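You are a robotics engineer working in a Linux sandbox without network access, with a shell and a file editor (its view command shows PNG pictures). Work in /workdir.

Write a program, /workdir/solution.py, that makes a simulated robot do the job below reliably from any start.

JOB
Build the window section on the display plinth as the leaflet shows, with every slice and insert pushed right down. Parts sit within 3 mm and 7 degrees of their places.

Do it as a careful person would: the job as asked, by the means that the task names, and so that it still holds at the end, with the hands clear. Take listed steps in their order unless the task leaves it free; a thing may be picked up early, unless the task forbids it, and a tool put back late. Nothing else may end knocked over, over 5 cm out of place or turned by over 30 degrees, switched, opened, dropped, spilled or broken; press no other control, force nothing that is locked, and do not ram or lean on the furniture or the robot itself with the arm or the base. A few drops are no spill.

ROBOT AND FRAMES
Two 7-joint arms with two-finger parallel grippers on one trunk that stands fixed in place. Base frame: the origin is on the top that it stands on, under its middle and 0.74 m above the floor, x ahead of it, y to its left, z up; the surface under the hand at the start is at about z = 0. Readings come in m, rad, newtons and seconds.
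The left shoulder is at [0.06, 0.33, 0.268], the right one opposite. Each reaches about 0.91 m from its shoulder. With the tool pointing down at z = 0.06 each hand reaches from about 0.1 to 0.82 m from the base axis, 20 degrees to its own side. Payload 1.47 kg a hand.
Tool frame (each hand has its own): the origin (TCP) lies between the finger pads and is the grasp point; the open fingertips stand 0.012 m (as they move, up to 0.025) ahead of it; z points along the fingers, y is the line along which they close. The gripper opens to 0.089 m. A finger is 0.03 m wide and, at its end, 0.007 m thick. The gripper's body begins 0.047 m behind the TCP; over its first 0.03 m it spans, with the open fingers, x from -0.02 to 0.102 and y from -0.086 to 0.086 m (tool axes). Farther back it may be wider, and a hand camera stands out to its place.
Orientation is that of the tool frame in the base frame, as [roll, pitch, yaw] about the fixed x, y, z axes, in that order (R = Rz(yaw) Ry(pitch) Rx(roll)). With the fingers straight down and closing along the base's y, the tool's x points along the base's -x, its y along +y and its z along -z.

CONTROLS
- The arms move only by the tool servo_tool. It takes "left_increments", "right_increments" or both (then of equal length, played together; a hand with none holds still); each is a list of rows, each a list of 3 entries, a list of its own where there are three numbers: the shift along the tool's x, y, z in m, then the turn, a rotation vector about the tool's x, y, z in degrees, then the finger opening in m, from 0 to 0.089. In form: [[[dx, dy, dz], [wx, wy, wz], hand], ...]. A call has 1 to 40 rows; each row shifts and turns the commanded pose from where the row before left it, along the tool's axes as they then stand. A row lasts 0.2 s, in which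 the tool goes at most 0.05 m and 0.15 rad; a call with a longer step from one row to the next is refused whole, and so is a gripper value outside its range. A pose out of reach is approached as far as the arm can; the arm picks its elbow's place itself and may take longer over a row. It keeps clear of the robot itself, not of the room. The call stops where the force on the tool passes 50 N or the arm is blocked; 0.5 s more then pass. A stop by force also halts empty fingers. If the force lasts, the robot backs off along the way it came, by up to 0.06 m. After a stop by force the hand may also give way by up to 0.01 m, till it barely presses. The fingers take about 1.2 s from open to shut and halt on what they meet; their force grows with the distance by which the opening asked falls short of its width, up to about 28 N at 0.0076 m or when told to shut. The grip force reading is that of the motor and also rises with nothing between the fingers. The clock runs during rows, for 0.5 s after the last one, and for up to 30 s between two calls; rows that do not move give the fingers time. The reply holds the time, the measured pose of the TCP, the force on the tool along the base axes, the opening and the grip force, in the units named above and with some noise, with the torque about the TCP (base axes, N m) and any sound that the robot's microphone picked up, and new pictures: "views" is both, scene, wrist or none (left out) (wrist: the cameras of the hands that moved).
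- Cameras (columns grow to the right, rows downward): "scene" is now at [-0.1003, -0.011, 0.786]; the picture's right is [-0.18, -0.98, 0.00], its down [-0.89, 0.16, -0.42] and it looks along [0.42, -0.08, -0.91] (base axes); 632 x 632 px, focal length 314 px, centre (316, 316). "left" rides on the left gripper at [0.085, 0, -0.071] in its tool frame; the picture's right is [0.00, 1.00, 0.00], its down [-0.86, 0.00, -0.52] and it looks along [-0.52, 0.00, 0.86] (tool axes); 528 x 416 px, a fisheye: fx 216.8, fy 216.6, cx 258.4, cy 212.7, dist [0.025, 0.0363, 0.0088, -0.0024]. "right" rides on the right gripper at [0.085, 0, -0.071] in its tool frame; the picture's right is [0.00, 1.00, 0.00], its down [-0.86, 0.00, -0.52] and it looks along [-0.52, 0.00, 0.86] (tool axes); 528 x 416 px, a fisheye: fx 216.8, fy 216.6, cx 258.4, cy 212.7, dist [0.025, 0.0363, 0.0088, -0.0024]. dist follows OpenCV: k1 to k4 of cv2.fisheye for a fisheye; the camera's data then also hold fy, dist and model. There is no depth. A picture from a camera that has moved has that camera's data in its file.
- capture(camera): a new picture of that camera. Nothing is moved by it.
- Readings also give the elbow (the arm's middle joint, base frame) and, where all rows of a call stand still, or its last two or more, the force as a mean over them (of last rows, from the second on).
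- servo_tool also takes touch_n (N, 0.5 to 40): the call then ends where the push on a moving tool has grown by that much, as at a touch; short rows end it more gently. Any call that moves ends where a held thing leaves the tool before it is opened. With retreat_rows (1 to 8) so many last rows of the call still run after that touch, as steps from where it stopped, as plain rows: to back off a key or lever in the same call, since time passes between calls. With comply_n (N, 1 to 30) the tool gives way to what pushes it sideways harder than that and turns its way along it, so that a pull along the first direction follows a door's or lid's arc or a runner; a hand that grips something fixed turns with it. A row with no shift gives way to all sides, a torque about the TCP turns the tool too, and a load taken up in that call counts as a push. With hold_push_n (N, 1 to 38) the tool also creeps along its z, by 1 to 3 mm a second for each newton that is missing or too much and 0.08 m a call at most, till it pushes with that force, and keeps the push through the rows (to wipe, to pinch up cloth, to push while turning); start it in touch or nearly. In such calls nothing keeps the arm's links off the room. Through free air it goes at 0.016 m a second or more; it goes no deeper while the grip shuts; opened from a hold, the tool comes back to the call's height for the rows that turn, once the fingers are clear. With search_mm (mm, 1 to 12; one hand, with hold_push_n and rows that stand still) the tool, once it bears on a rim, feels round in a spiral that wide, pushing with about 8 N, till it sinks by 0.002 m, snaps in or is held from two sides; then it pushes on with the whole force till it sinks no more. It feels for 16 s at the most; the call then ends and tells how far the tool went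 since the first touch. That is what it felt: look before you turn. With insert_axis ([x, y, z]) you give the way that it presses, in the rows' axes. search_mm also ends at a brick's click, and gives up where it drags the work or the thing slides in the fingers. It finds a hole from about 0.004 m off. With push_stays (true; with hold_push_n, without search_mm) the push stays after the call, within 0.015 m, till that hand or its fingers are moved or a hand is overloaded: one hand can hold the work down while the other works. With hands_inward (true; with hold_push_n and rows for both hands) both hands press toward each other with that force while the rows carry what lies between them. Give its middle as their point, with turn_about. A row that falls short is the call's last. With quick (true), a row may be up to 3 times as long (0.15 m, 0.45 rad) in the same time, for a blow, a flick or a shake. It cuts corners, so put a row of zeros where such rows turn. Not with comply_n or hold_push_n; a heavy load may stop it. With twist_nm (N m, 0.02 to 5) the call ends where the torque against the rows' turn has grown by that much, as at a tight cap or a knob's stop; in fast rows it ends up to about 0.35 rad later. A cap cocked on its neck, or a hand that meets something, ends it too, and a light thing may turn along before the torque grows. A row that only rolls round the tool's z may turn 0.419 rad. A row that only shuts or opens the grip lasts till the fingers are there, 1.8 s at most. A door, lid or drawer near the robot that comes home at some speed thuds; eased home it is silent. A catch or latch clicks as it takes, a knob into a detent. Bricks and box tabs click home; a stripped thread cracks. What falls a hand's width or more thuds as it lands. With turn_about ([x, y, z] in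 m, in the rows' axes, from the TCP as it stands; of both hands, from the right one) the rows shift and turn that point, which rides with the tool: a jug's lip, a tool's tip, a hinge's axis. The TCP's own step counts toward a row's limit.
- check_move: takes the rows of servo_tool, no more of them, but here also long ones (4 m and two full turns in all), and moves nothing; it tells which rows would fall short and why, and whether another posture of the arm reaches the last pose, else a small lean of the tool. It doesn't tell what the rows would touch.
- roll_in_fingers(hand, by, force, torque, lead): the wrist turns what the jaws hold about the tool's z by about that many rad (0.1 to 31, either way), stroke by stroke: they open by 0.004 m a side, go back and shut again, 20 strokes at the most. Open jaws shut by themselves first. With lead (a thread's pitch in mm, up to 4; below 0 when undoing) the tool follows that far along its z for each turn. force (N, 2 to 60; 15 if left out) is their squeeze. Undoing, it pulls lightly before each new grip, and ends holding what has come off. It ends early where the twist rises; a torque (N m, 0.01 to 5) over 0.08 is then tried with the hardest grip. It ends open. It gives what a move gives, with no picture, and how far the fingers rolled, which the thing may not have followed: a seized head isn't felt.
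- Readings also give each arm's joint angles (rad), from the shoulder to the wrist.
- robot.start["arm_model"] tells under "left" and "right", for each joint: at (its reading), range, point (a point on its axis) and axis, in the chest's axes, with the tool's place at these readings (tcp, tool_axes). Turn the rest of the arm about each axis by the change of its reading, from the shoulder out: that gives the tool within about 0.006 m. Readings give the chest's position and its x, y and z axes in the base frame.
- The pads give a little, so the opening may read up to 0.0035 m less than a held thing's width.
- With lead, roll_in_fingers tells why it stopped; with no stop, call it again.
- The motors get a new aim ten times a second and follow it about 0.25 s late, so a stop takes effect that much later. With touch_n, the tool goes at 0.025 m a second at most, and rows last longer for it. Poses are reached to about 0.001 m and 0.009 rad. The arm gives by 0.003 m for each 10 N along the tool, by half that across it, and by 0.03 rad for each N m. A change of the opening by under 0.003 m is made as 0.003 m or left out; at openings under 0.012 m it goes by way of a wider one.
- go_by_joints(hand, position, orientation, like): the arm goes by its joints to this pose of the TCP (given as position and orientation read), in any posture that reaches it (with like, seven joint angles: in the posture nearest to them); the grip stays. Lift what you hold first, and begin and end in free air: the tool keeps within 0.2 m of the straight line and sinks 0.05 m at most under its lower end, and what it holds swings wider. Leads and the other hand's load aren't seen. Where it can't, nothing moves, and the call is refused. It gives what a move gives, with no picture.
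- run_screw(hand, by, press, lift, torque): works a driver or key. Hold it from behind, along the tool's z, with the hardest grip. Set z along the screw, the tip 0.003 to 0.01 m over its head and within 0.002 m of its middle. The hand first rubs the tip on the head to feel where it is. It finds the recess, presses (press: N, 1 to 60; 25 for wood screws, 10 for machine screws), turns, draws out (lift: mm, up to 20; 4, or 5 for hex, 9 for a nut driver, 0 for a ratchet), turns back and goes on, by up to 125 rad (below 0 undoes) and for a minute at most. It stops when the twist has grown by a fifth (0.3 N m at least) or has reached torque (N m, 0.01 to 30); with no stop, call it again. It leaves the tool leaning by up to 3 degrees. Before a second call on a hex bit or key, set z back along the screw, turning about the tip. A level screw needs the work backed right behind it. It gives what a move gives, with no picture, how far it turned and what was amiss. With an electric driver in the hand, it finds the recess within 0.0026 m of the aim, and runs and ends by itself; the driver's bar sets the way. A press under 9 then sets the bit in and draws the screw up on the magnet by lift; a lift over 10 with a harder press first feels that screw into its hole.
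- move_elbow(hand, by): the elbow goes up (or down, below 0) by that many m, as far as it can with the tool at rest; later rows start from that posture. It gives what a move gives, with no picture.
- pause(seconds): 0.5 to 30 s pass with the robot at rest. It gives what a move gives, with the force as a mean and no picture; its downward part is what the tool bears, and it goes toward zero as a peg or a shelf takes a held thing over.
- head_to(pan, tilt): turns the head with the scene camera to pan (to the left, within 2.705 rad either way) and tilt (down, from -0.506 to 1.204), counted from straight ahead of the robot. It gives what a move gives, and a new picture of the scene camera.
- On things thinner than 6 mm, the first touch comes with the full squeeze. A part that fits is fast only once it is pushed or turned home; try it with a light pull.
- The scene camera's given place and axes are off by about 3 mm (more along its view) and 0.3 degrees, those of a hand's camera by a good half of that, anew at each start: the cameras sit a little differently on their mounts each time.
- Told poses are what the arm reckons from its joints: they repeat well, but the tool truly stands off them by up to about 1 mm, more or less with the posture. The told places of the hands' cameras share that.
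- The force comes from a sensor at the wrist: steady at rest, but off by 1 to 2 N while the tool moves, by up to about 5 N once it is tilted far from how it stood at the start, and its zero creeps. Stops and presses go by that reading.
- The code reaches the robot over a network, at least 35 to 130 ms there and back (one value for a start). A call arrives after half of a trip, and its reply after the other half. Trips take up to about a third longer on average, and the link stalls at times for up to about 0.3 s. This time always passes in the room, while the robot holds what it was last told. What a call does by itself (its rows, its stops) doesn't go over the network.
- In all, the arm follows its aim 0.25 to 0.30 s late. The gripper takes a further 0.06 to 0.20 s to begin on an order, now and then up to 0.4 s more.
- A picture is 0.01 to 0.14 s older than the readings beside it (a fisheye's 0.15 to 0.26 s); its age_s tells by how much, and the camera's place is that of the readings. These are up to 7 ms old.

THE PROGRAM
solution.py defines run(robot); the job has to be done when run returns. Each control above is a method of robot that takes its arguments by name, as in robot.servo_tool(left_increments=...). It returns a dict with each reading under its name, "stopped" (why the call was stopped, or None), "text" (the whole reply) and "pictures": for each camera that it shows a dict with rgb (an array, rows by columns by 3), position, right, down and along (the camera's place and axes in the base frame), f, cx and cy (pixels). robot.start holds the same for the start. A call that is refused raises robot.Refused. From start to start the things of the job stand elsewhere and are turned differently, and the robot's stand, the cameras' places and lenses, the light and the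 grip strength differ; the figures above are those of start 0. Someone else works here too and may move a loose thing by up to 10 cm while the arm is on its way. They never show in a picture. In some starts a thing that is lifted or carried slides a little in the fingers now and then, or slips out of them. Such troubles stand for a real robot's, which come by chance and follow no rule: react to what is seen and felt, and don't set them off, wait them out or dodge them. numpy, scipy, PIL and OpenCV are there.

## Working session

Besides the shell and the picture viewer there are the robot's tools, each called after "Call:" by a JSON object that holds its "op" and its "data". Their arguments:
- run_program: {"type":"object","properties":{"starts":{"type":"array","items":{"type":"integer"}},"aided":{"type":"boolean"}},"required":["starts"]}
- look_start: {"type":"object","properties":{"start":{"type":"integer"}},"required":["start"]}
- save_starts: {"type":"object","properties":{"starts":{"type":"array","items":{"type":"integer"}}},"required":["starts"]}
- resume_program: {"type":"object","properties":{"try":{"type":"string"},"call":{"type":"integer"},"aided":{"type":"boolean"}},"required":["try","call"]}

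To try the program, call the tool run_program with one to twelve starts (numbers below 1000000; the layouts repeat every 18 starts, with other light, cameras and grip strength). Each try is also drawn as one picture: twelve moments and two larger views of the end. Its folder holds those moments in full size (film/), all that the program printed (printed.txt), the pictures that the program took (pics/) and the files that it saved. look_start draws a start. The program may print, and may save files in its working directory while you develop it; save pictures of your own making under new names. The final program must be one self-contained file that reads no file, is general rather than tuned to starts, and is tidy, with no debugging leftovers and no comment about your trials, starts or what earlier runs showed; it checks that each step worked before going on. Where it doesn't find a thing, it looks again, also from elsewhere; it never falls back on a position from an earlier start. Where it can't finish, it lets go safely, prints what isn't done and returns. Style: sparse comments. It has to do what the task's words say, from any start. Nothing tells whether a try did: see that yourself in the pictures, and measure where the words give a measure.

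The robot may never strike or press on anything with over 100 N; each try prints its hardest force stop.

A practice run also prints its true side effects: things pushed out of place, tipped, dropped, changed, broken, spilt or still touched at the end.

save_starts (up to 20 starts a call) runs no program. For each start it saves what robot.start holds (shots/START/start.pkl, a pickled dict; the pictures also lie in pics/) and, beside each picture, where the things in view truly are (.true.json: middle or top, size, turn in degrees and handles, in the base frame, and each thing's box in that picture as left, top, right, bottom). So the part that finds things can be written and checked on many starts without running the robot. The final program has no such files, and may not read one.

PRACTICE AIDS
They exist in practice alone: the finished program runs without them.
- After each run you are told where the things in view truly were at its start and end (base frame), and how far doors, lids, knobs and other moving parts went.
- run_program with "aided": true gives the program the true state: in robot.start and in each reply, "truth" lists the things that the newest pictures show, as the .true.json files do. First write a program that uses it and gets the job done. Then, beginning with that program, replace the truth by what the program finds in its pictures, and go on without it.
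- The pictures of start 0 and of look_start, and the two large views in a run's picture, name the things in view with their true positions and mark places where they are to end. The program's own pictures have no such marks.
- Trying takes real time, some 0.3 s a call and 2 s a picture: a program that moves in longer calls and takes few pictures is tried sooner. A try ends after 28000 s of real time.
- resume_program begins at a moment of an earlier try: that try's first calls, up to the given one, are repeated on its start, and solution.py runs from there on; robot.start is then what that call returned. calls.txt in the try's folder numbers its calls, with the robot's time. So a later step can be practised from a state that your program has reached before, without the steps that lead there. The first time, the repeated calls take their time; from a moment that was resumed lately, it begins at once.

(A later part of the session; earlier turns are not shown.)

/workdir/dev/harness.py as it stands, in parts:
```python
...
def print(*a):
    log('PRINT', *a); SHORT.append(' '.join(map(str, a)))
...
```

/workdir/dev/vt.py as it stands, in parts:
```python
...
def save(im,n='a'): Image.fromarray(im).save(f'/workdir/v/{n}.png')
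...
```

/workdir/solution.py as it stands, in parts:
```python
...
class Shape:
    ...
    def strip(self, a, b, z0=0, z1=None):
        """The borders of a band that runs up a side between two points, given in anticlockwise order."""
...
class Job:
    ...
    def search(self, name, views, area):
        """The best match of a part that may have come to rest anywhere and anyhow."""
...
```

```bash
cd /workdir; sed -n 1400,1730p solution.py; cat dev/mk.sh; ls dev
```

```text
        ways, checks = {}, 0
        for plan in itertools.takewhile(lambda _: checks < 80, plans):
            arm, grasp = plan.arm, plan.grasp
            self.use(arm)
            if (arm, grasp) not in ways:
                ways[arm, grasp] = None
                for stops in itertools.islice(self.routes((arm.aim, arm.turn), plan.pick), 2):
                    checks += 1
                    if arm.reaches(stops):
                        ways[arm, grasp] = stops
                        break
            there = ways[arm, grasp]
            for onward in itertools.islice(self.routes(plan.pick, plan.put, name, inv(grasp.G)), 2) if there else ():
                checks += 1
                if arm.reaches(there + onward):
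                    return plan, there, onward
        return None

    def choose(self, name):
        plans = self.plans(name)
        for _ in range(2) if plans else ():
            choice = self.feasible(name, plans)
            if choice:
                return choice
            self.park()
            for arm in self.arms:
                arm.home()
        if not upright(self.where[name]):
            self.drag(name)
        self.forget(name)
        raise Mishap('no arm can take it')

    def drags(self, name):
        """The ways to slide a lying part toward open ground with the shut fingertips on its top."""
        shape, T = SHAPES[name], self.where[name]
        low, high = heights(T, shape.boxes)
        walls = solids([(P, [box]) for P, boxes in self.things([name]) + POSTS for box in boxes
                        if heights(P, [box])[1] > low + 4 * MM])

        def gaps(P, boxes, step):
            return np.array([clearance(solids([(shifted(P, step * k / 4), boxes)]), walls) for k in range(5)])

        for step in [rot(EZ * yaw * DEG) @ EX * 0.035 for yaw in range(0, 360, 20)]:
            part = gaps(T, shape.boxes, step)
            if part.min() < min(part[0], 0) - 1 * MM or part[-1] < part[0] + 3 * MM:
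                continue
            for along, yaw in itertools.product((0.5, 0.3, 0.7, 0.12, 0.88), range(0, 360, 20)):
                tool = tool_at(np.r_[apply(T, EZ * shape.height * along)[:2], high + tip_ahead(0)], yaw * DEG)
                strain, arm = min(((posture(arm, tool)[1], arm) for arm in self.arms), key=lambda pair: pair[0])
                if strain < 5 and gaps(raised(tool, -2 * MM), hand_boxes(0), step).min() > 1.5 * MM:
                    yield strain + 5 * abs(along - 0.5) - 100 * part[-1], arm, tool, step

    # ---- handling

    def drag(self, name):
        for _, arm, tool, step in sorted(self.drags(name), key=lambda way: way[0])[:30]:
            self.use(arm)
            if self.go(raised(tool, 0.1)) and arm.reaches([arm.near(tool), arm.near(shifted(tool, step))]):
                arm.grip(0)
                if arm.move(raised(tool, 6 * MM), 0.3, touch_n=4):
                    arm.move(raised(tool, -0.02), 0.1, touch_n=3)
                if arm.T[2, 3] < tool[2, 3] + 6 * MM:
                    arm.move(shifted(arm.aim, step), 0.1, hold_push_n=5)
                return arm.rise(0.1)

    def take(self, name, plan, there):
        arm, grasp, expected = plan.arm, plan.grasp, plan.grasp.start
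        arm.opening = grasp.wide
        over = (grasp.over(expected), plan.pick[1])
        if not arm.follow(there[:-1] + [over]):
            self.balked.append(plan.pick[0])
            raise Mishap('the arm was stopped on its way')
        views, sigma = [arm.look()], LEVEL
        if name in SLOTS or not upright(expected):
            views, sigma = views + self.side_view(name, expected), IN_SLOT
            self.go(over[0])
        T, share = self.match(name, views, [expected], sigma)
        if share < SURE:
            self.forget(name)
            raise Mishap('it is not where it was')
        self.where[name] = T
        if grasp.room(T, self.room([name])) < -0.5 * MM:
            raise Mishap('it has shifted')
        if arm.settle(grasp.over(T)):
            arm.move(T @ grasp.G, 0.3, touch_n=4)
        if np.linalg.norm((arm.T - T @ grasp.G)[:3, 3]) > 4 * MM:
            self.balked.append(T @ grasp.G)
            arm.move(grasp.over(T), 0.3)
            raise Mishap('the fingers did not get round it')
        arm.grip(grasp.opening)
        self.forget(name)
        if not self.holding(grasp):
            arm.grip(grasp.wide)
            arm.move(grasp.over(T), 0.3)
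            raise Mishap('the fingers missed it')
        slip = inv(arm.T) @ T @ grasp.G
        self.held = pose(slip[:3, 3] * (1, 0, 1), rot(rotvec(slip[:3, :3]) * EY)) @ inv(grasp.G)
        return T

    def holding(self, grasp):
        return max(grasp.opening + 1.2 * MM, grasp.width - 18 * MM) < self.arm.gap < grasp.width + 4 * MM

    def check_hold(self, grasp):
        if not self.holding(grasp):
            raise Mishap('it slipped out of the fingers')

    def track(self, name, grasp):
        """Look at the part in the hand and take in how it has slid."""
        arm, shape, view = self.arm, SHAPES[name], self.arm.look()
        self.check_hold(grasp)
        if grasp.thin:
            self.held = edge_on(view, shape, arm.T, self.held)
        else:
            self.held = in_hand(view, shape, arm.T, self.held, self.things(near=arm.T))
        return view

    def sight(self, name, plan):
        """Where the part has to end, as seen from above that place."""
        view, host = self.track(name, plan.grasp), SEATS[name][0]
        if not plan.final:
            return plan.end
        end, blockers = self.nearest_seat(name, plan.end), self.things([host])[:-1]
        blockers.append((self.arm.T @ self.held, SHAPES[name].boxes))
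        doubt = [MM, MM, 0.3 * MM, 1e-4, 1e-4, 0.5 * DEG]
        T, share, count = fit([view], SHAPES[host], self.where[host], doubt, (4, 3, 2, 1.5), blockers=blockers)
        if share > 0.4 and count > 40:
            end = T @ inv(self.where[host]) @ end
            end[2, 3] = DECK
        elif is_insert(name):
            raise Mishap(f'the {host} is not in its place')
        return end

    def hover(self, name, end):
        """The height over end at which the part is clear of everything round that place."""
        part = solids([(end, SHAPES[name].boxes)])
        tops = [heights(T, [box])[1] for T, boxes in self.things(near=end) for box in boxes
                if clearance(solids([(T, [box])]), part) < 4.5 * MM]
        return max(0.03, *tops, 0.03) + 6 * MM - heights(end, SHAPES[name].boxes)[0]

    def push(self, goal, limit):
        """Creep down to goal or till the force passes the limit; tells how far off its middle the foot then bears."""
        for _, force, torque in self.arm.creep(goal):
            if force[2] > limit:
                foot = (self.arm.T @ self.held - self.arm.T)[:3, 3]
                return np.cross(EZ, torque - np.cross(foot, force)) / force[2]
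        return np.zeros(3)

    def lower(self, name, plan, hover):
        """Bring the part down in its place, an insert far enough into its chamber to stand there."""
        arm, bias, axes = self.arm, np.zeros(3), self.where['plinth'][:3, :3]
        insert, mouth = plan.final and is_insert(name), SHAPES[SEATS[name][0]].height
        stop = max(plan.short, mouth - 24 * MM) if insert else plan.short
        path = [np.array([x * MM, y * MM, max(z * MM, stop)]) for x, y, z in ENTRY.get(name, []) if plan.final]
        path.append(np.r_[path[-1][:2] if path else (0, 0), mouth + 3 * MM if insert else stop or -3 * MM])
        for _ in range(6):
            end = self.sight(name, plan)
            goal = shifted(end @ inv(self.held), bias)
            arm.settle(shifted(goal, axes @ np.r_[path[0][:2], hover]))
            arm.tare()
            all(arm.move(shifted(goal, axes @ p), 0.1, touch_n=8) for p in path)
            self.check_hold(plan.grasp)
            lever = self.push(raised(goal, stop), 6 if insert else 12)
            if name == 'bridge' and plan.final and (arm.T @ self.held - end)[2, 3] < stop + 10 * MM:
                return arm.relax()
            self.track(name, plan.grasp)
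            off = (arm.T @ self.held - end)[:3, 3]
            if insert and off[2] < mouth - 1.8 * MM:
                self.push(raised(arm.T, stop - off[2]), 30)
                off = (arm.T @ self.held - end)[:3, 3]
            arm.relax()
            if off[2] < (mouth - 5 * MM if insert else stop + (2 if plan.final else 4) * MM):
                if not stop or insert or not plan.final or np.hypot(*off[:2]) < 2.3 * MM:
                    return
            bias = 0.7 * bias - unit(lever) * 1.5 * MM
            hover = min(hover, off[2] + 6 * MM) if insert else hover
            arm.move(raised(arm.aim, hover - off[2]), 0.2)
        raise Mishap('it does not go in')

    def release(self, name, grasp):
        arm = self.arm
        self.where[name], self.held = arm.T @ self.held, None
        arm.grip(min(WIDEST, grasp.width + 4 * MM))
        arm.rise(grasp.over(self.where[name])[2, 3] - (self.where[name] @ grasp.G)[2, 3] + 5 * MM)

    def abandon(self, name, grasp, origin):
        """Set the part down where it came from, if it is still in the fingers."""
        arm = self.arm
        self.state.update(self.robot.pause(seconds=1))
        with contextlib.suppress(Mishap):
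            self.check_hold(grasp)
            self.go(raised(origin @ inv(self.held), 0.03), name)
            self.track(name, grasp)
            if np.linalg.norm((arm.T @ self.held - origin)[:2, 3]) < 0.02:
                arm.settle(raised(origin @ inv(self.held), 0.03))
            arm.move(raised(arm.aim, -heights(arm.T @ self.held, SHAPES[name].boxes)[0] - 2 * MM), 0.1, touch_n=5)
            self.release(name, grasp)
            return self.forget(name)
        self.last_seen[name], self.held = arm.T[:3, 3], None

    def inspect(self, name, guesses, sigma):
        """See how the part stands now that the hand has left it."""
        views = [self.arm.look()]
        T, share = self.match(name, views, guesses, sigma)
        if share < SURE or name in SLOTS or not (self.seated(name, T) or self.started(name, T)):
            views += self.side_view(name, guesses[0])
            T, share = self.match(name, views, guesses, sigma)
        if share < SURE:
            self.forget(name)
            raise Mishap('it did not stay where it was put')
        self.where[name] = T

    def transfer(self, name):
        plan, there, onward = self.choose(name)
        arm, grasp = plan.arm, plan.grasp
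        origin = self.take(name, plan, there)
        try:
            if not arm.move(raised(arm.aim, onward[0][0][2, 3] - arm.aim[2, 3]), 0.4):
                raise Mishap('the lift was cut short')
            self.track(name, grasp)
            if not arm.follow(onward[1:-1], 0.6):
                raise Mishap('the carry was cut short')
            self.track(name, grasp)
            hover = self.hover(name, plan.end)
            if not arm.move(raised(plan.end @ inv(self.held), hover), 0.5):
                raise Mishap('the carry was cut short')
            self.lower(name, plan, hover)
        except Mishap:
            self.abandon(name, grasp, origin)
            raise
        self.release(name, grasp)
        if not plan.final:
            self.inspect(name, [plan.end], LEVEL)
        elif is_insert(name):
            self.inspect(name, [raised(plan.end, self.where[name][2, 3] - DECK)], SNUG)
        else:
            self.inspect(name, [self.where[name], plan.end] if plan.short else [self.where[name]], LOOSE)
            if name == 'bridge' and grasp.thin:
                self.centre(name)

    def hover_over(self, poses, height):
        """Go to that height over the handiest of the poses, and return this pose."""
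        arm = self.arm
        for T in sorted(poses, key=lambda T: posture(arm, T)[1] + 0.1 * abs(posture(arm, T)[0][1] - arm.turn)):
            if self.go(raised(T, height)):
                return T
        raise Mishap('the hand does not get over it')

    def centre(self, name):
        """Nothing guides the bridge along its gap, so the fingers line it up by closing on its edges."""
        arm, seat, width = self.arm, self.nearest_seat(name, self.where[name]), 28 * MM
        sideways, up, angle = self.error(name, self.where[name])
        if sideways > 6 * MM or up > 2 * MM or angle > 8 * DEG or 'bead' in self.built:
            return
        at = apply(seat, EZ * (SHAPES[name].height - 7.5 * MM + tip_ahead(width)))
        arm.opening = width + 16 * MM
        home = self.hover_over([tool_at(at, yaw_of(seat) + turn) for turn in (0, math.pi)], 0.02)
        if arm.settle(raised(home, 0.012)) and arm.move(raised(arm.aim, -0.012), 0.1, touch_n=4):
            arm.settle(home)
            arm.grip(width - 2 * MM)
            arm.grip(width + 6 * MM)
        arm.rise(0.03)
        self.inspect(name, [seat], LOOSE)

    def press(self, name):
        """Push a started part right down with the fingertips; tells whether they got there."""
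        arm, T, height, plinth = self.arm, self.where[name], SHAPES[name].height, self.where['plinth']
        top, narrow, limit = apply(T, (0, 0, height)), 'steel' not in name, PRESSES[name][1]
        arm.opening = PRESSES[name][0] * MM
        at = np.r_[top[:2], DECK + height + tip_ahead(arm.opening)] - narrow * 7.5 * MM * plinth[:3, 1]
        poses = [tool_at(at, yaw_of(plinth) + yaw * DEG) for yaw in ((90, 270) if narrow else (45, 135, 225, 315))]
        proud = top[2] - DECK - height
        home = self.hover_over(poses, proud + 0.025)
        if arm.move(raised(home, proud + 6 * MM), 0.2, touch_n=4):
            arm.settle(raised(home, proud + 6 * MM))
        arm.tare()
        felt = [0.0]
        for left, force, _ in arm.creep(raised(home, -0.7 * MM if narrow else -1.5 * MM)):
            felt.append(force[2])
            if force[2] > limit or left < 2.5 * MM and force[2] > np.median(felt[-5:]) + 3:
                break
        proud = max(0.0, arm.T[2, 3] - home[2, 3])
        arm.relax()
        arm.rise(0.04)
        self.where[name] = raised(self.nearest_seat(name, T), proud)
        self.inspect(name, [self.where[name], T if is_insert(name) else raised(T, DECK + proud - T[2, 3])], SNUG)
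        return proud < 1.2 * MM

    def install(self, name, pressed):
        mishaps = collections.Counter()
        for _ in range(24):
            try:
                if name not in self.where:
                    self.find(name)
                T = self.where[name]
                if pressed and self.seated(name, T):
                    self.where[name] = self.nearest_seat(name, T)
                    return self.built.append(name)
                if self.started(name, T):
                    pressed = self.press(name) or not is_insert(name)
                else:
                    self.transfer(name)
            except Mishap as mishap:
                print(f'{name}: {mishap}')
                mishaps[str(mishap)] += 1
                if mishaps[str(mishap)] > 5:
                    break
        raise Mishap(f'the {name} could not be fitted')

    def review(self):
        """Look over the whole section, and fit again what has come out of its place."""
        views = self.around(apply(self.where['plinth'], (0, -0.03, 0)), 0.17, 0, 0.03)
        for name in SEATS:
            T, share = self.match(name, views, [self.where[name]], LOOSE)
            if share < 0.3 or share > SURE and not self.seated(name, T):
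                self.built.remove(name)
                self.forget(name)
                self.install(name, pressed=True)


def run(robot):
    job = Job(robot)
    try:
        job.prepare()
        for name in SEATS:
            job.install(name, pressed=not is_insert(name))
        job.review()
    except (Mishap, robot.Refused) as mishap:
        print(f'Stopped: {mishap}.')
    job.park()
    missing = [name for name in SEATS if name not in job.built]
    print(f'Not done: {", ".join(missing)}.' if missing else 'The window section is built.')
cd /workdir/dev
if [ "$1" = final ]; then cat core.py parts.py vision.py arm.py plan.py job.py > ../solution.py
else cat core.py parts.py vision.py arm.py plan.py job.py harness.py | sed "s/^#OPTS/OPT.update($1)/" > ../solution.py; fi
python3 -c "exec(open('../solution.py').read())"
J.py
T.py
arm.py
base.py
bundle.py
core.py
e1.py
e2.py
e3.py
e4.py
e5.py
ed.py
ends.py
ex1.py
ex2.py
ex3.py
ex4.py
ex5.py
ex6.py
ex7.py
ex8.py
ex9.py
final_v1.py
flt.py
harness.py
job.py
job0.py
job1.py
mk.sh
mk1.sh
mkeps.py
mkhand.py
old1
old2
old3
old4
old5
old6
old7
parts.py
plan.py
show.py
t1.py
t10.py
t11.py
t12.py
t13.py
t14.py
t15.py
t16.py
t17.py
t18.py
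t19.py
t2.py
t20.py
t21.py
t22.py
t23.py
t24.py
t25.py
t26.py
t27.py
t3.py
t30.py
t31.py
t32.py
t33.py
t34.py
t35.py
t36.py
t37.py
t38.py
t39.py
t4.py
t40.py
t41.py
t42.py
t43.py
t44.py
t45.py
t46.py
t47.py
t48.py
t49.py
t5.py
t6.py
t7.py
t8.py
t9.py
tmp.py
vision.py
vt.py
```

Call:
{"op": "run_program", "data": {"starts": [113,114,115,116,117,118]}}

```text
start 113: the program ran to its end; ended at 766 s after 527 calls; force stops 0; side effects: none; picture: runs/056_start113/film.png
truly, at the start (base frame, m): cill slice middle [0.539, 0.015, 0.02], turned -105.0 degrees; frame slice middle [0.351, -0.411, 0.025], turned 4.0 degrees; sash slice middle [0.209, 0.236, 0.03], turned -152.0 degrees; bead slice middle [0.415, -0.506, 0.045], turned -124.0 degrees; glazing slice middle [0.482, -0.388, 0.038], turned -108.0 degrees; square steel insert middle [0.504, -0.475, 0.037], turned -80.0 degrees; wide steel insert middle [0.424, 0.316, 0.042], turned 79.0 degrees; yellow foam insert middle [0.529, -0.072, 0.04], turned -3.0 degrees; green foam insert middle [0.526, -0.114, 0.045], turned -3.0 degrees; blue glazing bridge middle [0.524, -0.154, 0.052], turned -93.0 degrees; display plinth middle [0.36, -0.15, 0.016], turned -90.0 degrees; insert holder middle [0.526, -0.114, 0.011], turned -93.0 degrees; leaflet middle [0.694, -0.266, 0.133], turned -95.0 degrees
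truly, at the end (base frame, m): cill slice middle [0.368, -0.054, 0.038], turned -90.0 degrees; frame slice middle [0.339, -0.109, 0.043], turned -89.0 degrees; sash slice middle [0.323, -0.159, 0.048], turned -90.0 degrees; bead slice middle [0.301, -0.192, 0.063], turned -90.0 degrees; glazing slice middle [0.327, -0.224, 0.056], turned -90.0 degrees; square steel insert middle [0.339, -0.107, 0.055], turned -89.0 degrees; wide steel insert middle [0.324, -0.158, 0.06], turned 90.0 degrees; yellow foam insert middle [0.314, -0.099, 0.053], turned 91.0 degrees; green foam insert middle [0.299, -0.157, 0.058], turned 90.0 degrees; blue glazing bridge middle [0.327, -0.185, 0.065], turned -90.0 degrees
The window section is built.

start 114: the program ran to its end; ended at 805 s after 512 calls; force stops 0; side effects: none; picture: runs/056_start114/film.png
truly, at the start (base frame, m): cill slice middle [0.386, 0.189, 0.02], turned -101.0 degrees; frame slice middle [0.249, -0.248, 0.025], turned 109.0 degrees; sash slice middle [0.175, 0.133, 0.03], turned 144.0 degrees; bead slice middle [0.446, -0.331, 0.045], turned -78.0 degrees; glazing slice middle [0.319, -0.339, 0.038], turned 161.0 degrees; square steel insert middle [0.44, -0.416, 0.037], turned 120.0 degrees; wide steel insert middle [0.36, 0.373, 0.042], turned -47.0 degrees; yellow foam insert middle [0.546, -0.044, 0.04], turned -3.0 degrees; green foam insert middle [0.544, -0.086, 0.045], turned -3.0 degrees; blue glazing bridge middle [0.542, -0.126, 0.052], turned -93.0 degrees; display plinth middle [0.36, -0.05, 0.016], turned -90.0 degrees; insert holder middle [0.544, -0.086, 0.011], turned -93.0 degrees
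truly, at the end (base frame, m): cill slice middle [0.367, 0.046, 0.038], turned -90.0 degrees; frame slice middle [0.339, -0.009, 0.043], turned -90.0 degrees; sash slice middle [0.323, -0.058, 0.048], turned -91.0 degrees; bead slice middle [0.301, -0.093, 0.063], turned -90.0 degrees; glazing slice middle [0.327, -0.124, 0.056], turned -90.0 degrees; square steel insert middle [0.339, -0.006, 0.055], turned 90.0 degrees; wide steel insert middle [0.324, -0.057, 0.061], turned -91.0 degrees; yellow foam insert middle [0.314, 0.002, 0.053], turned 90.0 degrees; green foam insert middle [0.299, -0.057, 0.058], turned 89.0 degrees; blue glazing bridge middle [0.327, -0.086, 0.065], turned -90.0 degrees
The window section is built.

start 115: the program ran to its end; ended at 824 s after 531 calls; force stops 0; side effects: none; picture: runs/056_start115/film.png
truly, at the start (base frame, m): cill slice middle [0.361, 0.108, 0.02], turned -97.0 degrees; frame slice middle [0.253, -0.344, 0.025], turned 114.0 degrees; sash slice middle [0.215, 0.174, 0.03], turned -111.0 degrees; bead slice middle [0.405, -0.411, 0.045], turned -91.0 degrees; glazing slice middle [0.507, -0.242, 0.038], turned 47.0 degrees; square steel insert middle [0.445, -0.481, 0.037], turned 7.0 degrees; wide steel insert middle [0.47, 0.207, 0.042], turned 66.0 degrees; yellow foam insert middle [0.497, -0.077, 0.04], turned 8.0 degrees; green foam insert middle [0.502, -0.119, 0.045], turned 8.0 degrees; blue glazing bridge middle [0.508, -0.158, 0.052], turned -82.0 degrees; display plinth middle [0.31, -0.1, 0.016], turned -90.0 degrees; insert holder middle [0.502, -0.119, 0.011], turned -82.0 degrees; leaflet middle [0.663, -0.151, 0.133], turned -89.0 degrees
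truly, at the end (base frame, m): cill slice middle [0.318, -0.004, 0.038], turned -90.0 degrees; frame slice middle [0.288, -0.059, 0.043], turned -90.0 degrees; sash slice middle [0.273, -0.109, 0.048], turned -90.0 degrees; bead slice middle [0.25, -0.143, 0.063], turned -90.0 degrees; glazing slice middle [0.278, -0.173, 0.056], turned -90.0 degrees; square steel insert middle [0.289, -0.057, 0.055], turned 0.0 degrees; wide steel insert middle [0.274, -0.108, 0.06], turned 90.0 degrees; yellow foam insert middle [0.264, -0.049, 0.053], turned 90.0 degrees; green foam insert middle [0.249, -0.107, 0.058], turned 90.0 degrees; blue glazing bridge middle [0.278, -0.134, 0.065], turned -90.0 degrees
glazing: the lift was cut short
The window section is built.

start 116: the program ran to its end; ended at 1074 s after 677 calls; force stops 0; side effects: none; picture: runs/056_start116/film.png
truly, at the start (base frame, m): cill slice middle [0.389, 0.218, 0.02], turned -90.0 degrees; frame slice middle [0.181, -0.265, 0.025], turned -116.0 degrees; sash slice middle [0.194, 0.171, 0.03], turned 3.0 degrees; bead slice middle [0.298, -0.411, 0.045], turned -123.0 degrees; glazing slice middle [0.407, -0.322, 0.038], turned 128.0 degrees; square steel insert middle [0.591, -0.364, 0.037], turned 71.0 degrees; wide steel insert middle [0.598, 0.329, 0.042], turned -118.0 degrees; yellow foam insert middle [0.528, -0.025, 0.04], turned -3.0 degrees; green foam insert middle [0.526, -0.067, 0.045], turned -3.0 degrees; blue glazing bridge middle [0.523, -0.106, 0.052], turned -93.0 degrees; display plinth middle [0.36, -0.05, 0.016], turned -90.0 degrees; insert holder middle [0.526, -0.067, 0.011], turned -93.0 degrees; leaflet middle [0.704, -0.114, 0.133],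 turned -87.0 degrees
truly, at the end (base frame, m): cill slice middle [0.368, 0.045, 0.038], turned -91.0 degrees; frame slice middle [0.339, -0.009, 0.043], turned -90.0 degrees; sash slice middle [0.324, -0.059, 0.048], turned -90.0 degrees; bead slice middle [0.301, -0.092, 0.063], turned -90.0 degrees; glazing slice middle [0.328, -0.124, 0.056], turned -90.0 degrees; square steel insert middle [0.339, -0.007, 0.056], turned 90.0 degrees; wide steel insert middle [0.324, -0.058, 0.061], turned -90.0 degrees; yellow foam insert middle [0.314, 0.001, 0.053], turned 90.0 degrees; green foam insert middle [0.3, -0.057, 0.058], turned 90.0 degrees; blue glazing bridge middle [0.327, -0.084, 0.065], turned -90.0 degrees
sash: it is not where it was
yellow foam: it did not stay where it was put
The window section is built.

start 117: the program ran to its end; ended at 791 s after 556 calls; force stops 0; side effects: none; picture: runs/056_start117/film.png
truly, at the start (base frame, m): cill slice middle [0.442, 0.223, 0.02], turned -63.0 degrees; frame slice middle [0.339, -0.285, 0.025], turned 129.0 degrees; sash slice middle [0.232, 0.272, 0.03], turned 162.0 degrees; bead slice middle [0.283, -0.37, 0.045], turned -52.0 degrees; glazing slice middle [0.51, -0.254, 0.038], turned -45.0 degrees; square steel insert middle [0.46, -0.369, 0.037], turned 95.0 degrees; wide steel insert middle [0.575, 0.232, 0.042], turned -100.0 degrees; yellow foam insert middle [0.515, 0.022, 0.04], turned 0.0 degrees; green foam insert middle [0.515, -0.02, 0.045], turned 0.0 degrees; blue glazing bridge middle [0.515, -0.06, 0.052], turned -90.0 degrees; display plinth middle [0.36, -0.05, 0.016], turned -90.0 degrees; insert holder middle [0.515, -0.02, 0.011], turned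 -90.0 degrees; leaflet middle [0.684, -0.109, 0.133], turned -97.0 degrees
truly, at the end (base frame, m): cill slice middle [0.368, 0.045, 0.038], turned -90.0 degrees; frame slice middle [0.339, -0.01, 0.043], turned -90.0 degrees; sash slice middle [0.323, -0.059, 0.048], turned -90.0 degrees; bead slice middle [0.301, -0.093, 0.063], turned -89.0 degrees; glazing slice middle [0.327, -0.124, 0.056], turned -90.0 degrees; square steel insert middle [0.34, -0.008, 0.055], turned 90.0 degrees; wide steel insert middle [0.324, -0.058, 0.061], turned -90.0 degrees; yellow foam insert middle [0.314, 0.0, 0.053], turned -90.0 degrees; green foam insert middle [0.299, -0.058, 0.058], turned 90.0 degrees; blue glazing bridge middle [0.327, -0.085, 0.065], turned -90.0 degrees
The window section is built.

start 118: the program ran to its end; ended at 840 s after 534 calls; force stops 0; side effects: none; picture: runs/056_start118/film.png
truly, at the start (base frame, m): cill slice middle [0.333, 0.126, 0.02], turned -63.0 degrees; frame slice middle [0.408, -0.373, 0.025], turned 92.0 degrees; sash slice middle [0.247, 0.285, 0.03], turned 14.0 degrees; bead slice middle [0.378, -0.483, 0.045], turned -84.0 degrees; glazing slice middle [0.453, -0.245, 0.038], turned 28.0 degrees; square steel insert middle [0.295, -0.501, 0.037], turned 29.0 degrees; wide steel insert middle [0.472, 0.277, 0.042], turned -122.0 degrees; yellow foam insert middle [0.465, -0.028, 0.04], turned 0.0 degrees; green foam insert middle [0.465, -0.07, 0.045], turned 0.0 degrees; blue glazing bridge middle [0.465, -0.11, 0.052], turned -90.0 degrees; insert holder middle [0.465, -0.07, 0.011], turned -90.0 degrees; display plinth middle [0.31, -0.1, 0.016], turned -90.0 degrees; leaflet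 middle [0.64, -0.166, 0.133], turned -81.0 degrees
truly, at the end (base frame, m): cill slice middle [0.318, -0.004, 0.038], turned -90.0 degrees; frame slice middle [0.289, -0.058, 0.043], turned -91.0 degrees; sash slice middle [0.274, -0.108, 0.048], turned -90.0 degrees; bead slice middle [0.25, -0.143, 0.063], turned -88.0 degrees; glazing slice middle [0.278, -0.173, 0.056], turned -90.0 degrees; square steel insert middle [0.289, -0.055, 0.055], turned -1.0 degrees; wide steel insert middle [0.275, -0.108, 0.06], turned -90.0 degrees; yellow foam insert middle [0.264, -0.047, 0.053], turned 89.0 degrees; green foam insert middle [0.249, -0.107, 0.058], turned 90.0 degrees; blue glazing bridge middle [0.278, -0.135, 0.065], turned -90.0 degrees
square steel: the lift was cut short
The window section is built.
```

```bash
cd /workdir; md5sum solution.py dev/final_v1.py; ls runs | tail -8; ls runs/056_start113; cat > dev/chk.py <<'EOF'
import re,sys
import numpy as np
OFF={'cill slice':(7.5,95.3,38),'frame slice':(-22,40.8,43),'sash slice':(-37,-9.3,48),'square steel insert':(-22,42.8,55),'wide steel insert':(-36.5,-8.3,60),'yellow foam insert':(-47.3,50.8,53),'green foam insert':(-61.8,-8.3,58),'glazing slice':(-33,-74,55.5),'blue glazing bridge':(-33,-35.7,65),'bead slice':(-59.8,-43.2,63)}
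def chk(tag,pl,line):
    out=[]
    for n,(dx,dy,z) in OFF.items():
        m=re.search(re.escape(n)+r' middle \[([^\]]*)\], turned (-?[\d.]+)',line)
        p=np.array(eval(m.group(1)))*1000; a=float(m.group(2))
        e=p-[pl[0]*1000+dx,pl[1]*1000+dy,z]
        per=90 if 'square' in n else 180 if ('insert' in n or 'bridge' in n) else 360
        da=(a+90+per/2)%per-per/2
        out.append(f"{n.split()[0]} {np.hypot(*e[:2]):.1f}/{e[2]:+.0f}/{da:+.0f}")
    print(tag,' | '.join(out))
for l in sys.stdin:
    if l.strip():
        tag,x,y,rest=l.split(' ',3)
        chk(tag,(float(x),float(y)),rest)
EOF
python3 dev/chk.py <<'EOF'
113 0.36 -0.15 cill slice middle [0.368, -0.054, 0.038], turned -90.0 degrees; frame slice middle [0.339, -0.109, 0.043], turned -89.0 degrees; sash slice middle [0.323, -0.159, 0.048], turned -90.0 degrees; bead slice middle [0.301, -0.192, 0.063], turned -90.0 degrees; glazing slice middle [0.327, -0.224, 0.056], turned -90.0 degrees; square steel insert middle [0.339, -0.107, 0.055], turned -89.0 degrees; wide steel insert middle [0.324, -0.158, 0.06], turned 90.0 degrees; yellow foam insert middle [0.314, -0.099, 0.053], turned 91.0 degrees; green foam insert middle [0.299, -0.157, 0.058], turned 90.0 degrees; blue glazing bridge middle [0.327, -0.185, 0.065], turned -90.0 degrees
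114 0.36 -0.05 cill slice middle [0.367, 0.046, 0.038], turned -90.0 degrees; frame slice middle [0.339, -0.009, 0.043], turned -90.0 degrees; sash slice middle [0.323, -0.058, 0.048], turned -91.0 degrees; bead slice middle [0.301, -0.093, 0.063], turned -90.0 degrees; glazing slice middle [0.327, -0.124, 0.056], turned -90.0 degrees; square steel insert middle [0.339, -0.006, 0.055], turned 90.0 degrees; wide steel insert middle [0.324, -0.057, 0.061], turned -91.0 degrees; yellow foam insert middle [0.314, 0.002, 0.053], turned 90.0 degrees; green foam insert middle [0.299, -0.057, 0.058], turned 89.0 degrees; blue glazing bridge middle [0.327, -0.086, 0.065], turned -90.0 degrees
115 0.31 -0.1 cill slice middle [0.318, -0.004, 0.038], turned -90.0 degrees; frame slice middle [0.288, -0.059, 0.043], turned -90.0 degrees; sash slice middle [0.273, -0.109, 0.048], turned -90.0 degrees; bead slice middle [0.25, -0.143, 0.063], turned -90.0 degrees; glazing slice middle [0.278, -0.173, 0.056], turned -90.0 degrees; square steel insert middle [0.289, -0.057, 0.055], turned 0.0 degrees; wide steel insert middle [0.274, -0.108, 0.06], turned 90.0 degrees; yellow foam insert middle [0.264, -0.049, 0.053], turned 90.0 degrees; green foam insert middle [0.249, -0.107, 0.058], turned 90.0 degrees; blue glazing bridge middle [0.278, -0.134, 0.065], turned -90.0 degrees
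116 0.36 -0.05 cill slice middle [0.368, 0.045, 0.038], turned -91.0 degrees; frame slice middle [0.339, -0.009, 0.043], turned -90.0 degrees; sash slice middle [0.324, -0.059, 0.048], turned -90.0 degrees; bead slice middle [0.301, -0.092, 0.063], turned -90.0 degrees; glazing slice middle [0.328, -0.124, 0.056], turned -90.0 degrees; square steel insert middle [0.339, -0.007, 0.056], turned 90.0 degrees; wide steel insert middle [0.324, -0.058, 0.061], turned -90.0 degrees; yellow foam insert middle [0.314, 0.001, 0.053], turned 90.0 degrees; green foam insert middle [0.3, -0.057, 0.058], turned 90.0 degrees; blue glazing bridge middle [0.327, -0.084, 0.065], turned -90.0 degrees
117 0.36 -0.05 cill slice middle [0.368, 0.045, 0.038], turned -90.0 degrees; frame slice middle [0.339, -0.01, 0.043], turned -90.0 degrees; sash slice middle [0.323, -0.059, 0.048], turned -90.0 degrees; bead slice middle [0.301, -0.093, 0.063], turned -89.0 degrees; glazing slice middle [0.327, -0.124, 0.056], turned -90.0 degrees; square steel insert middle [0.34, -0.008, 0.055], turned 90.0 degrees; wide steel insert middle [0.324, -0.058, 0.061], turned -90.0 degrees; yellow foam insert middle [0.314, 0.0, 0.053], turned -90.0 degrees; green foam insert middle [0.299, -0.058, 0.058], turned 90.0 degrees; blue glazing bridge middle [0.327, -0.085, 0.065], turned -90.0 degrees
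118 0.31 -0.1 cill slice middle [0.318, -0.004, 0.038], turned -90.0 degrees; frame slice middle [0.289, -0.058, 0.043], turned -91.0 degrees; sash slice middle [0.274, -0.108, 0.048], turned -90.0 degrees; bead slice middle [0.25, -0.143, 0.063], turned -88.0 degrees; glazing slice middle [0.278, -0.173, 0.056], turned -90.0 degrees; square steel insert middle [0.289, -0.055, 0.055], turned -1.0 degrees; wide steel insert middle [0.275, -0.108, 0.06], turned -90.0 degrees; yellow foam insert middle [0.264, -0.047, 0.053], turned 89.0 degrees; green foam insert middle [0.249, -0.107, 0.058], turned 90.0 degrees; blue glazing bridge middle [0.278, -0.135, 0.065], turned -90.0 degrees
EOF
```

```text
475321f491b8d3f85883afb5663ee3c1  solution.py
475321f491b8d3f85883afb5663ee3c1  dev/final_v1.py
055_start109
055_start110
056_start113
056_start114
056_start115
056_start116
056_start117
056_start118
calls.txt
film
film.png
pics
printed.txt
solution.py
113 cill 0.9/+0/+0 | frame 1.0/+0/+1 | sash 0.3/+0/+0 | square 1.0/+0/+1 | wide 0.6/+0/+0 | yellow 1.3/+0/+1 | green 1.5/+0/+0 | glazing 0.0/+0/+0 | blue 0.7/+0/+0 | bead 1.4/+0/+0
114 cill 0.9/+0/+0 | frame 1.0/+0/+0 | sash 1.3/+0/-1 | square 1.6/+0/+0 | wide 1.4/+1/-1 | yellow 1.8/+0/+0 | green 1.5/+0/-1 | glazing 0.0/+0/+0 | blue 0.3/+0/+0 | bead 0.8/+0/+0
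115 cill 0.9/+0/+0 | frame 0.2/+0/+0 | sash 0.3/+0/+0 | square 1.0/+0/+0 | wide 0.6/+0/+0 | yellow 1.3/+0/+0 | green 1.5/+0/+0 | glazing 1.4/+0/+0 | blue 2.0/+0/+0 | bead 0.3/+0/+0
116 cill 0.6/+0/-1 | frame 1.0/+0/+0 | sash 1.0/+0/+0 | square 1.0/+1/+0 | wide 0.6/+1/+0 | yellow 1.3/+0/+0 | green 2.2/+0/+0 | glazing 1.0/+0/+0 | blue 1.7/+0/+0 | bead 1.4/+0/+0
117 cill 0.6/+0/+0 | frame 1.3/+0/+0 | sash 0.3/+0/+0 | square 2.2/+0/+0 | wide 0.6/+1/+0 | yellow 1.5/+0/+0 | green 0.9/+0/+0 | glazing 0.0/+0/+0 | blue 0.7/+0/+0 | bead 0.8/+0/+1
118 cill 0.9/+0/+0 | frame 1.6/+0/-1 | sash 1.6/+0/+0 | square 2.4/+0/-1 | wide 1.5/+0/+0 | yellow 2.6/+0/-1 | green 1.5/+0/+0 | glazing 1.4/+0/+0 | blue 1.2/+0/+0 | bead 0.3/+0/+2
```

View /workdir/runs/056_start116/film.png

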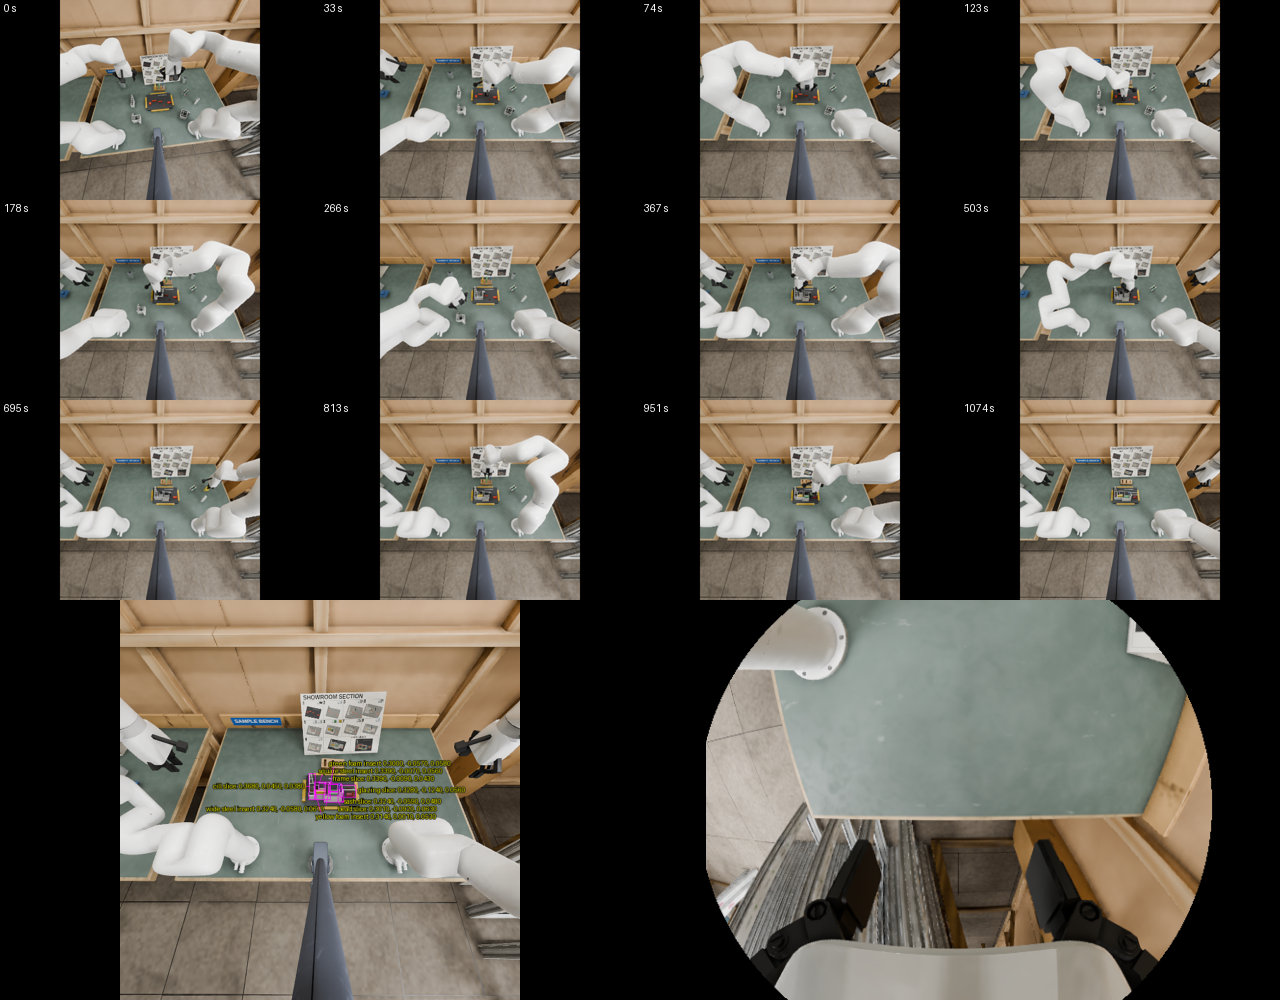

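```bash
cd /workdir/runs/056_start116; cat printed.txt; ls pics | tr '\n' ' ' | cut -c1-3000; echo; awk 'NR>=360 && NR<=470' calls.txt | cut -c1-150
```

```text
sash: it is not where it was
yellow foam: it did not stay where it was put
The window section is built.
000_left.json 000_left.png 000_right.json 000_right.png 000_scene.json 000_scene.png 006_scene.json 006_scene.png 009_right.json 009_right.png 013_right.json 013_right.png 017_right.json 017_right.png 020_right.json 020_right.png 024_right.json 024_right.png 028_right.json 028_right.png 031_right.json 031_right.png 035_right.json 035_right.png 039_right.json 039_right.png 045_left.json 045_left.png 049_left.json 049_left.png 052_left.json 052_left.png 056_left.json 056_left.png 060_left.json 060_left.png 063_left.json 063_left.png 067_left.json 067_left.png 071_left.json 071_left.png 075_left.json 075_left.png 080_left.json 080_left.png 087_left.json 087_left.png 090_left.json 090_left.png 092_left.json 092_left.png 098_left.json 098_left.png 102_left.json 102_left.png 111_right.json 111_right.png 119_right.json 119_right.png 122_right.json 122_right.png 124_right.json 124_right.png 132_right.json 132_right.png 136_right.json 136_right.png 143_left.json 143_left.png 147_left.json 147_left.png 150_left.json 150_left.png 153_left.json 153_left.png 157_left.json 157_left.png 160_left.json 160_left.png 164_left.json 164_left.png 167_left.json 167_left.png 170_left.json 170_left.png 175_left.json 175_left.png 182_left.json 182_left.png 184_left.json 184_left.png 186_left.json 186_left.png 194_left.json 194_left.png 198_left.json 198_left.png 205_right.json 205_right.png 211_right.json 211_right.png 213_right.json 213_right.png 215_right.json 215_right.png 226_right.json 226_right.png 242_right.json 242_right.png 264_right.json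 264_right.png 288_right.json 288_right.png 295_left.json 295_left.png 301_left.json 301_left.png 303_left.json 303_left.png 305_left.json 305_left.png 315_left.json 315_left.png 330_left.json 330_left.png 358_left.json 358_left.png 365_right.json 365_right.png 368_right.json 368_right.png 376_right.json 376_right.png 378_right.json 378_right.png 380_right.json 380_right.png 391_right.json 391_right.png 404_right.json 404_right.png 408_right.json 408_right.png 411_right.json 411_right.png 414_right.json 414_right.png 417_right.json 417_right.png 420_right.json 420_right.png 424_right.json 424_right.png 427_right.json 427_right.png 430_right.json 430_right.png 433_right.json 433_right.png 437_right.json 437_right.png 441_right.json 441_right.png 449_right.json 449_right.png 451_right.json 451_right.png 453_right.json 453_right.png 463_right.json 463_right.png 468_right.json 468_right.png 471_right.json 471_right.png 475_right.json 475_right.png 478_right.json 478_right.png 486_right.json 486_right.png 488_right.json 488_right.png 491_right.json 491_right.png 499_right.json 499_right.png 513_right.json 513_right.png 516_right.json 516_right.png 542_right.json 542_right.png 545_right.json 545_right.png 550_right.json 550_right.png 553_right.json 553_right.png 560_right.json 560_right.png 562_right.json 562_right.png 564_right.json 564_right.png 573_right.json 573_right.png 586_right.json 586_right.png 589_right.json 589_right.png 61

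360 585.9 s servo_tool
361 587.2 s servo_tool
362 588.8 s servo_tool
363 589.7 s servo_tool
364 589.9 s check_move
365 593.1 s servo_tool
366 594.0 s servo_tool
367 594.2 s check_move
368 599.5 s servo_tool
369 600.3 s servo_tool
370 600.5 s check_move
371 604.1 s servo_tool
372 605.0 s servo_tool
373 605.1 s check_move
374 608.8 s servo_tool
375 609.6 s servo_tool
376 609.8 s check_move
377 613.5 s servo_tool
378 614.3 s servo_tool
379 625.9 s check_move
380 628.3 s servo_tool
381 629.2 s servo_tool
382 629.3 s check_move
383 633.0 s servo_tool
384 633.9 s servo_tool
385 634.0 s check_move
386 637.8 s servo_tool
387 638.7 s servo_tool
388 638.8 s check_move
389 642.5 s servo_tool
390 643.4 s servo_tool
391 648.1 s check_move
392 648.2 s check_move
393 654.7 s servo_tool
394 655.6 s servo_tool
395 655.8 s check_move
396 659.6 s servo_tool
397 660.5 s servo_tool
398 660.6 s check_move
399 664.5 s servo_tool
400 665.5 s servo_tool
401 666.3 s servo_tool
402 669.1 s servo_tool
403 670.6 s servo_tool
404 672.5 s servo_tool
405 673.3 s servo_tool
406 677.9 s servo_tool
407 678.8 s servo_tool
408 680.7 s servo_tool
409 681.5 s servo_tool
410 682.4 s servo_tool
411 683.3 s servo_tool
412 684.2 s servo_tool
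413 685.5 s servo_tool
414 688.3 s servo_tool
415 689.8 s servo_tool
416 691.3 s servo_tool
417 692.8 s servo_tool
418 694.2 s servo_tool
419 695.1 s servo_tool
420 696.0 s servo_tool
421 697.3 s servo_tool
422 698.8 s servo_tool
423 699.7 s servo_tool
424 699.8 s check_move
425 702.9 s servo_tool
426 703.8 s servo_tool
427 705.2 s check_move
428 705.4 s check_move
429 709.1 s servo_tool
430 709.9 s servo_tool
431 710.1 s check_move
432 713.1 s servo_tool
433 714.0 s servo_tool
434 714.1 s check_move
435 717.2 s servo_tool
436 718.1 s servo_tool
437 719.0 s servo_tool
438 721.1 s servo_tool
439 722.6 s servo_tool
440 725.1 s servo_tool
441 726.0 s servo_tool
442 730.7 s servo_tool
443 731.6 s servo_tool
444 732.9 s servo_tool
445 733.8 s servo_tool
446 734.8 s servo_tool
447 735.6 s servo_tool
448 736.9 s servo_tool
449 739.0 s servo_tool
450 740.5 s servo_tool
451 741.9 s servo_tool
452 743.4 s servo_tool
453 744.3 s servo_tool
454 745.8 s servo_tool
455 747.3 s servo_tool
456 748.8 s servo_tool
457 750.2 s servo_tool
458 751.7 s servo_tool
459 753.1 s servo_tool
460 754.6 s servo_tool
461 756.1 s servo_tool
462 757.6 s servo_tool
463 759.1 s servo_tool
464 760.7 s servo_tool
465 762.0 s servo_tool
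466 763.7 s servo_tool
467 764.6 s servo_tool
468 764.7 s check_move
469 767.8 s servo_tool
470 768.7 s servo_tool
```

```bash
cd /workdir/runs; for r in 056_start115 056_start118 056_start116; do echo == $r; grep -n -i "left the\|leaves\|slip\|thud\|stopped\|pause" $r/calls.txt | cut -c1-220 | head -20; done
```

```text
== 056_start115
404:404 599.6 s pause
== 056_start118
154:154 267.1 s pause
== 056_start116
```

```bash
cd /workdir; python3 - <<'EOF'
from PIL import Image, ImageDraw
ks=[365,376,378,380,391,404,408,411,414,427,441,449]
W,H=396,312
im=Image.new('RGB',(W*4,H*3))
for i,k in enumerate(ks):
    p=Image.open(f'runs/056_start116/pics/{k:03d}_right.png').convert('RGB').resize((W,H),Image.LANCZOS)
    ImageDraw.Draw(p).text((4,4),str(k),fill=(255,255,0))
    im.paste(p,(i%4*W,i//4*H))
im.save('/tmp/y116.png')
EOF
```

```text
(no output)
```

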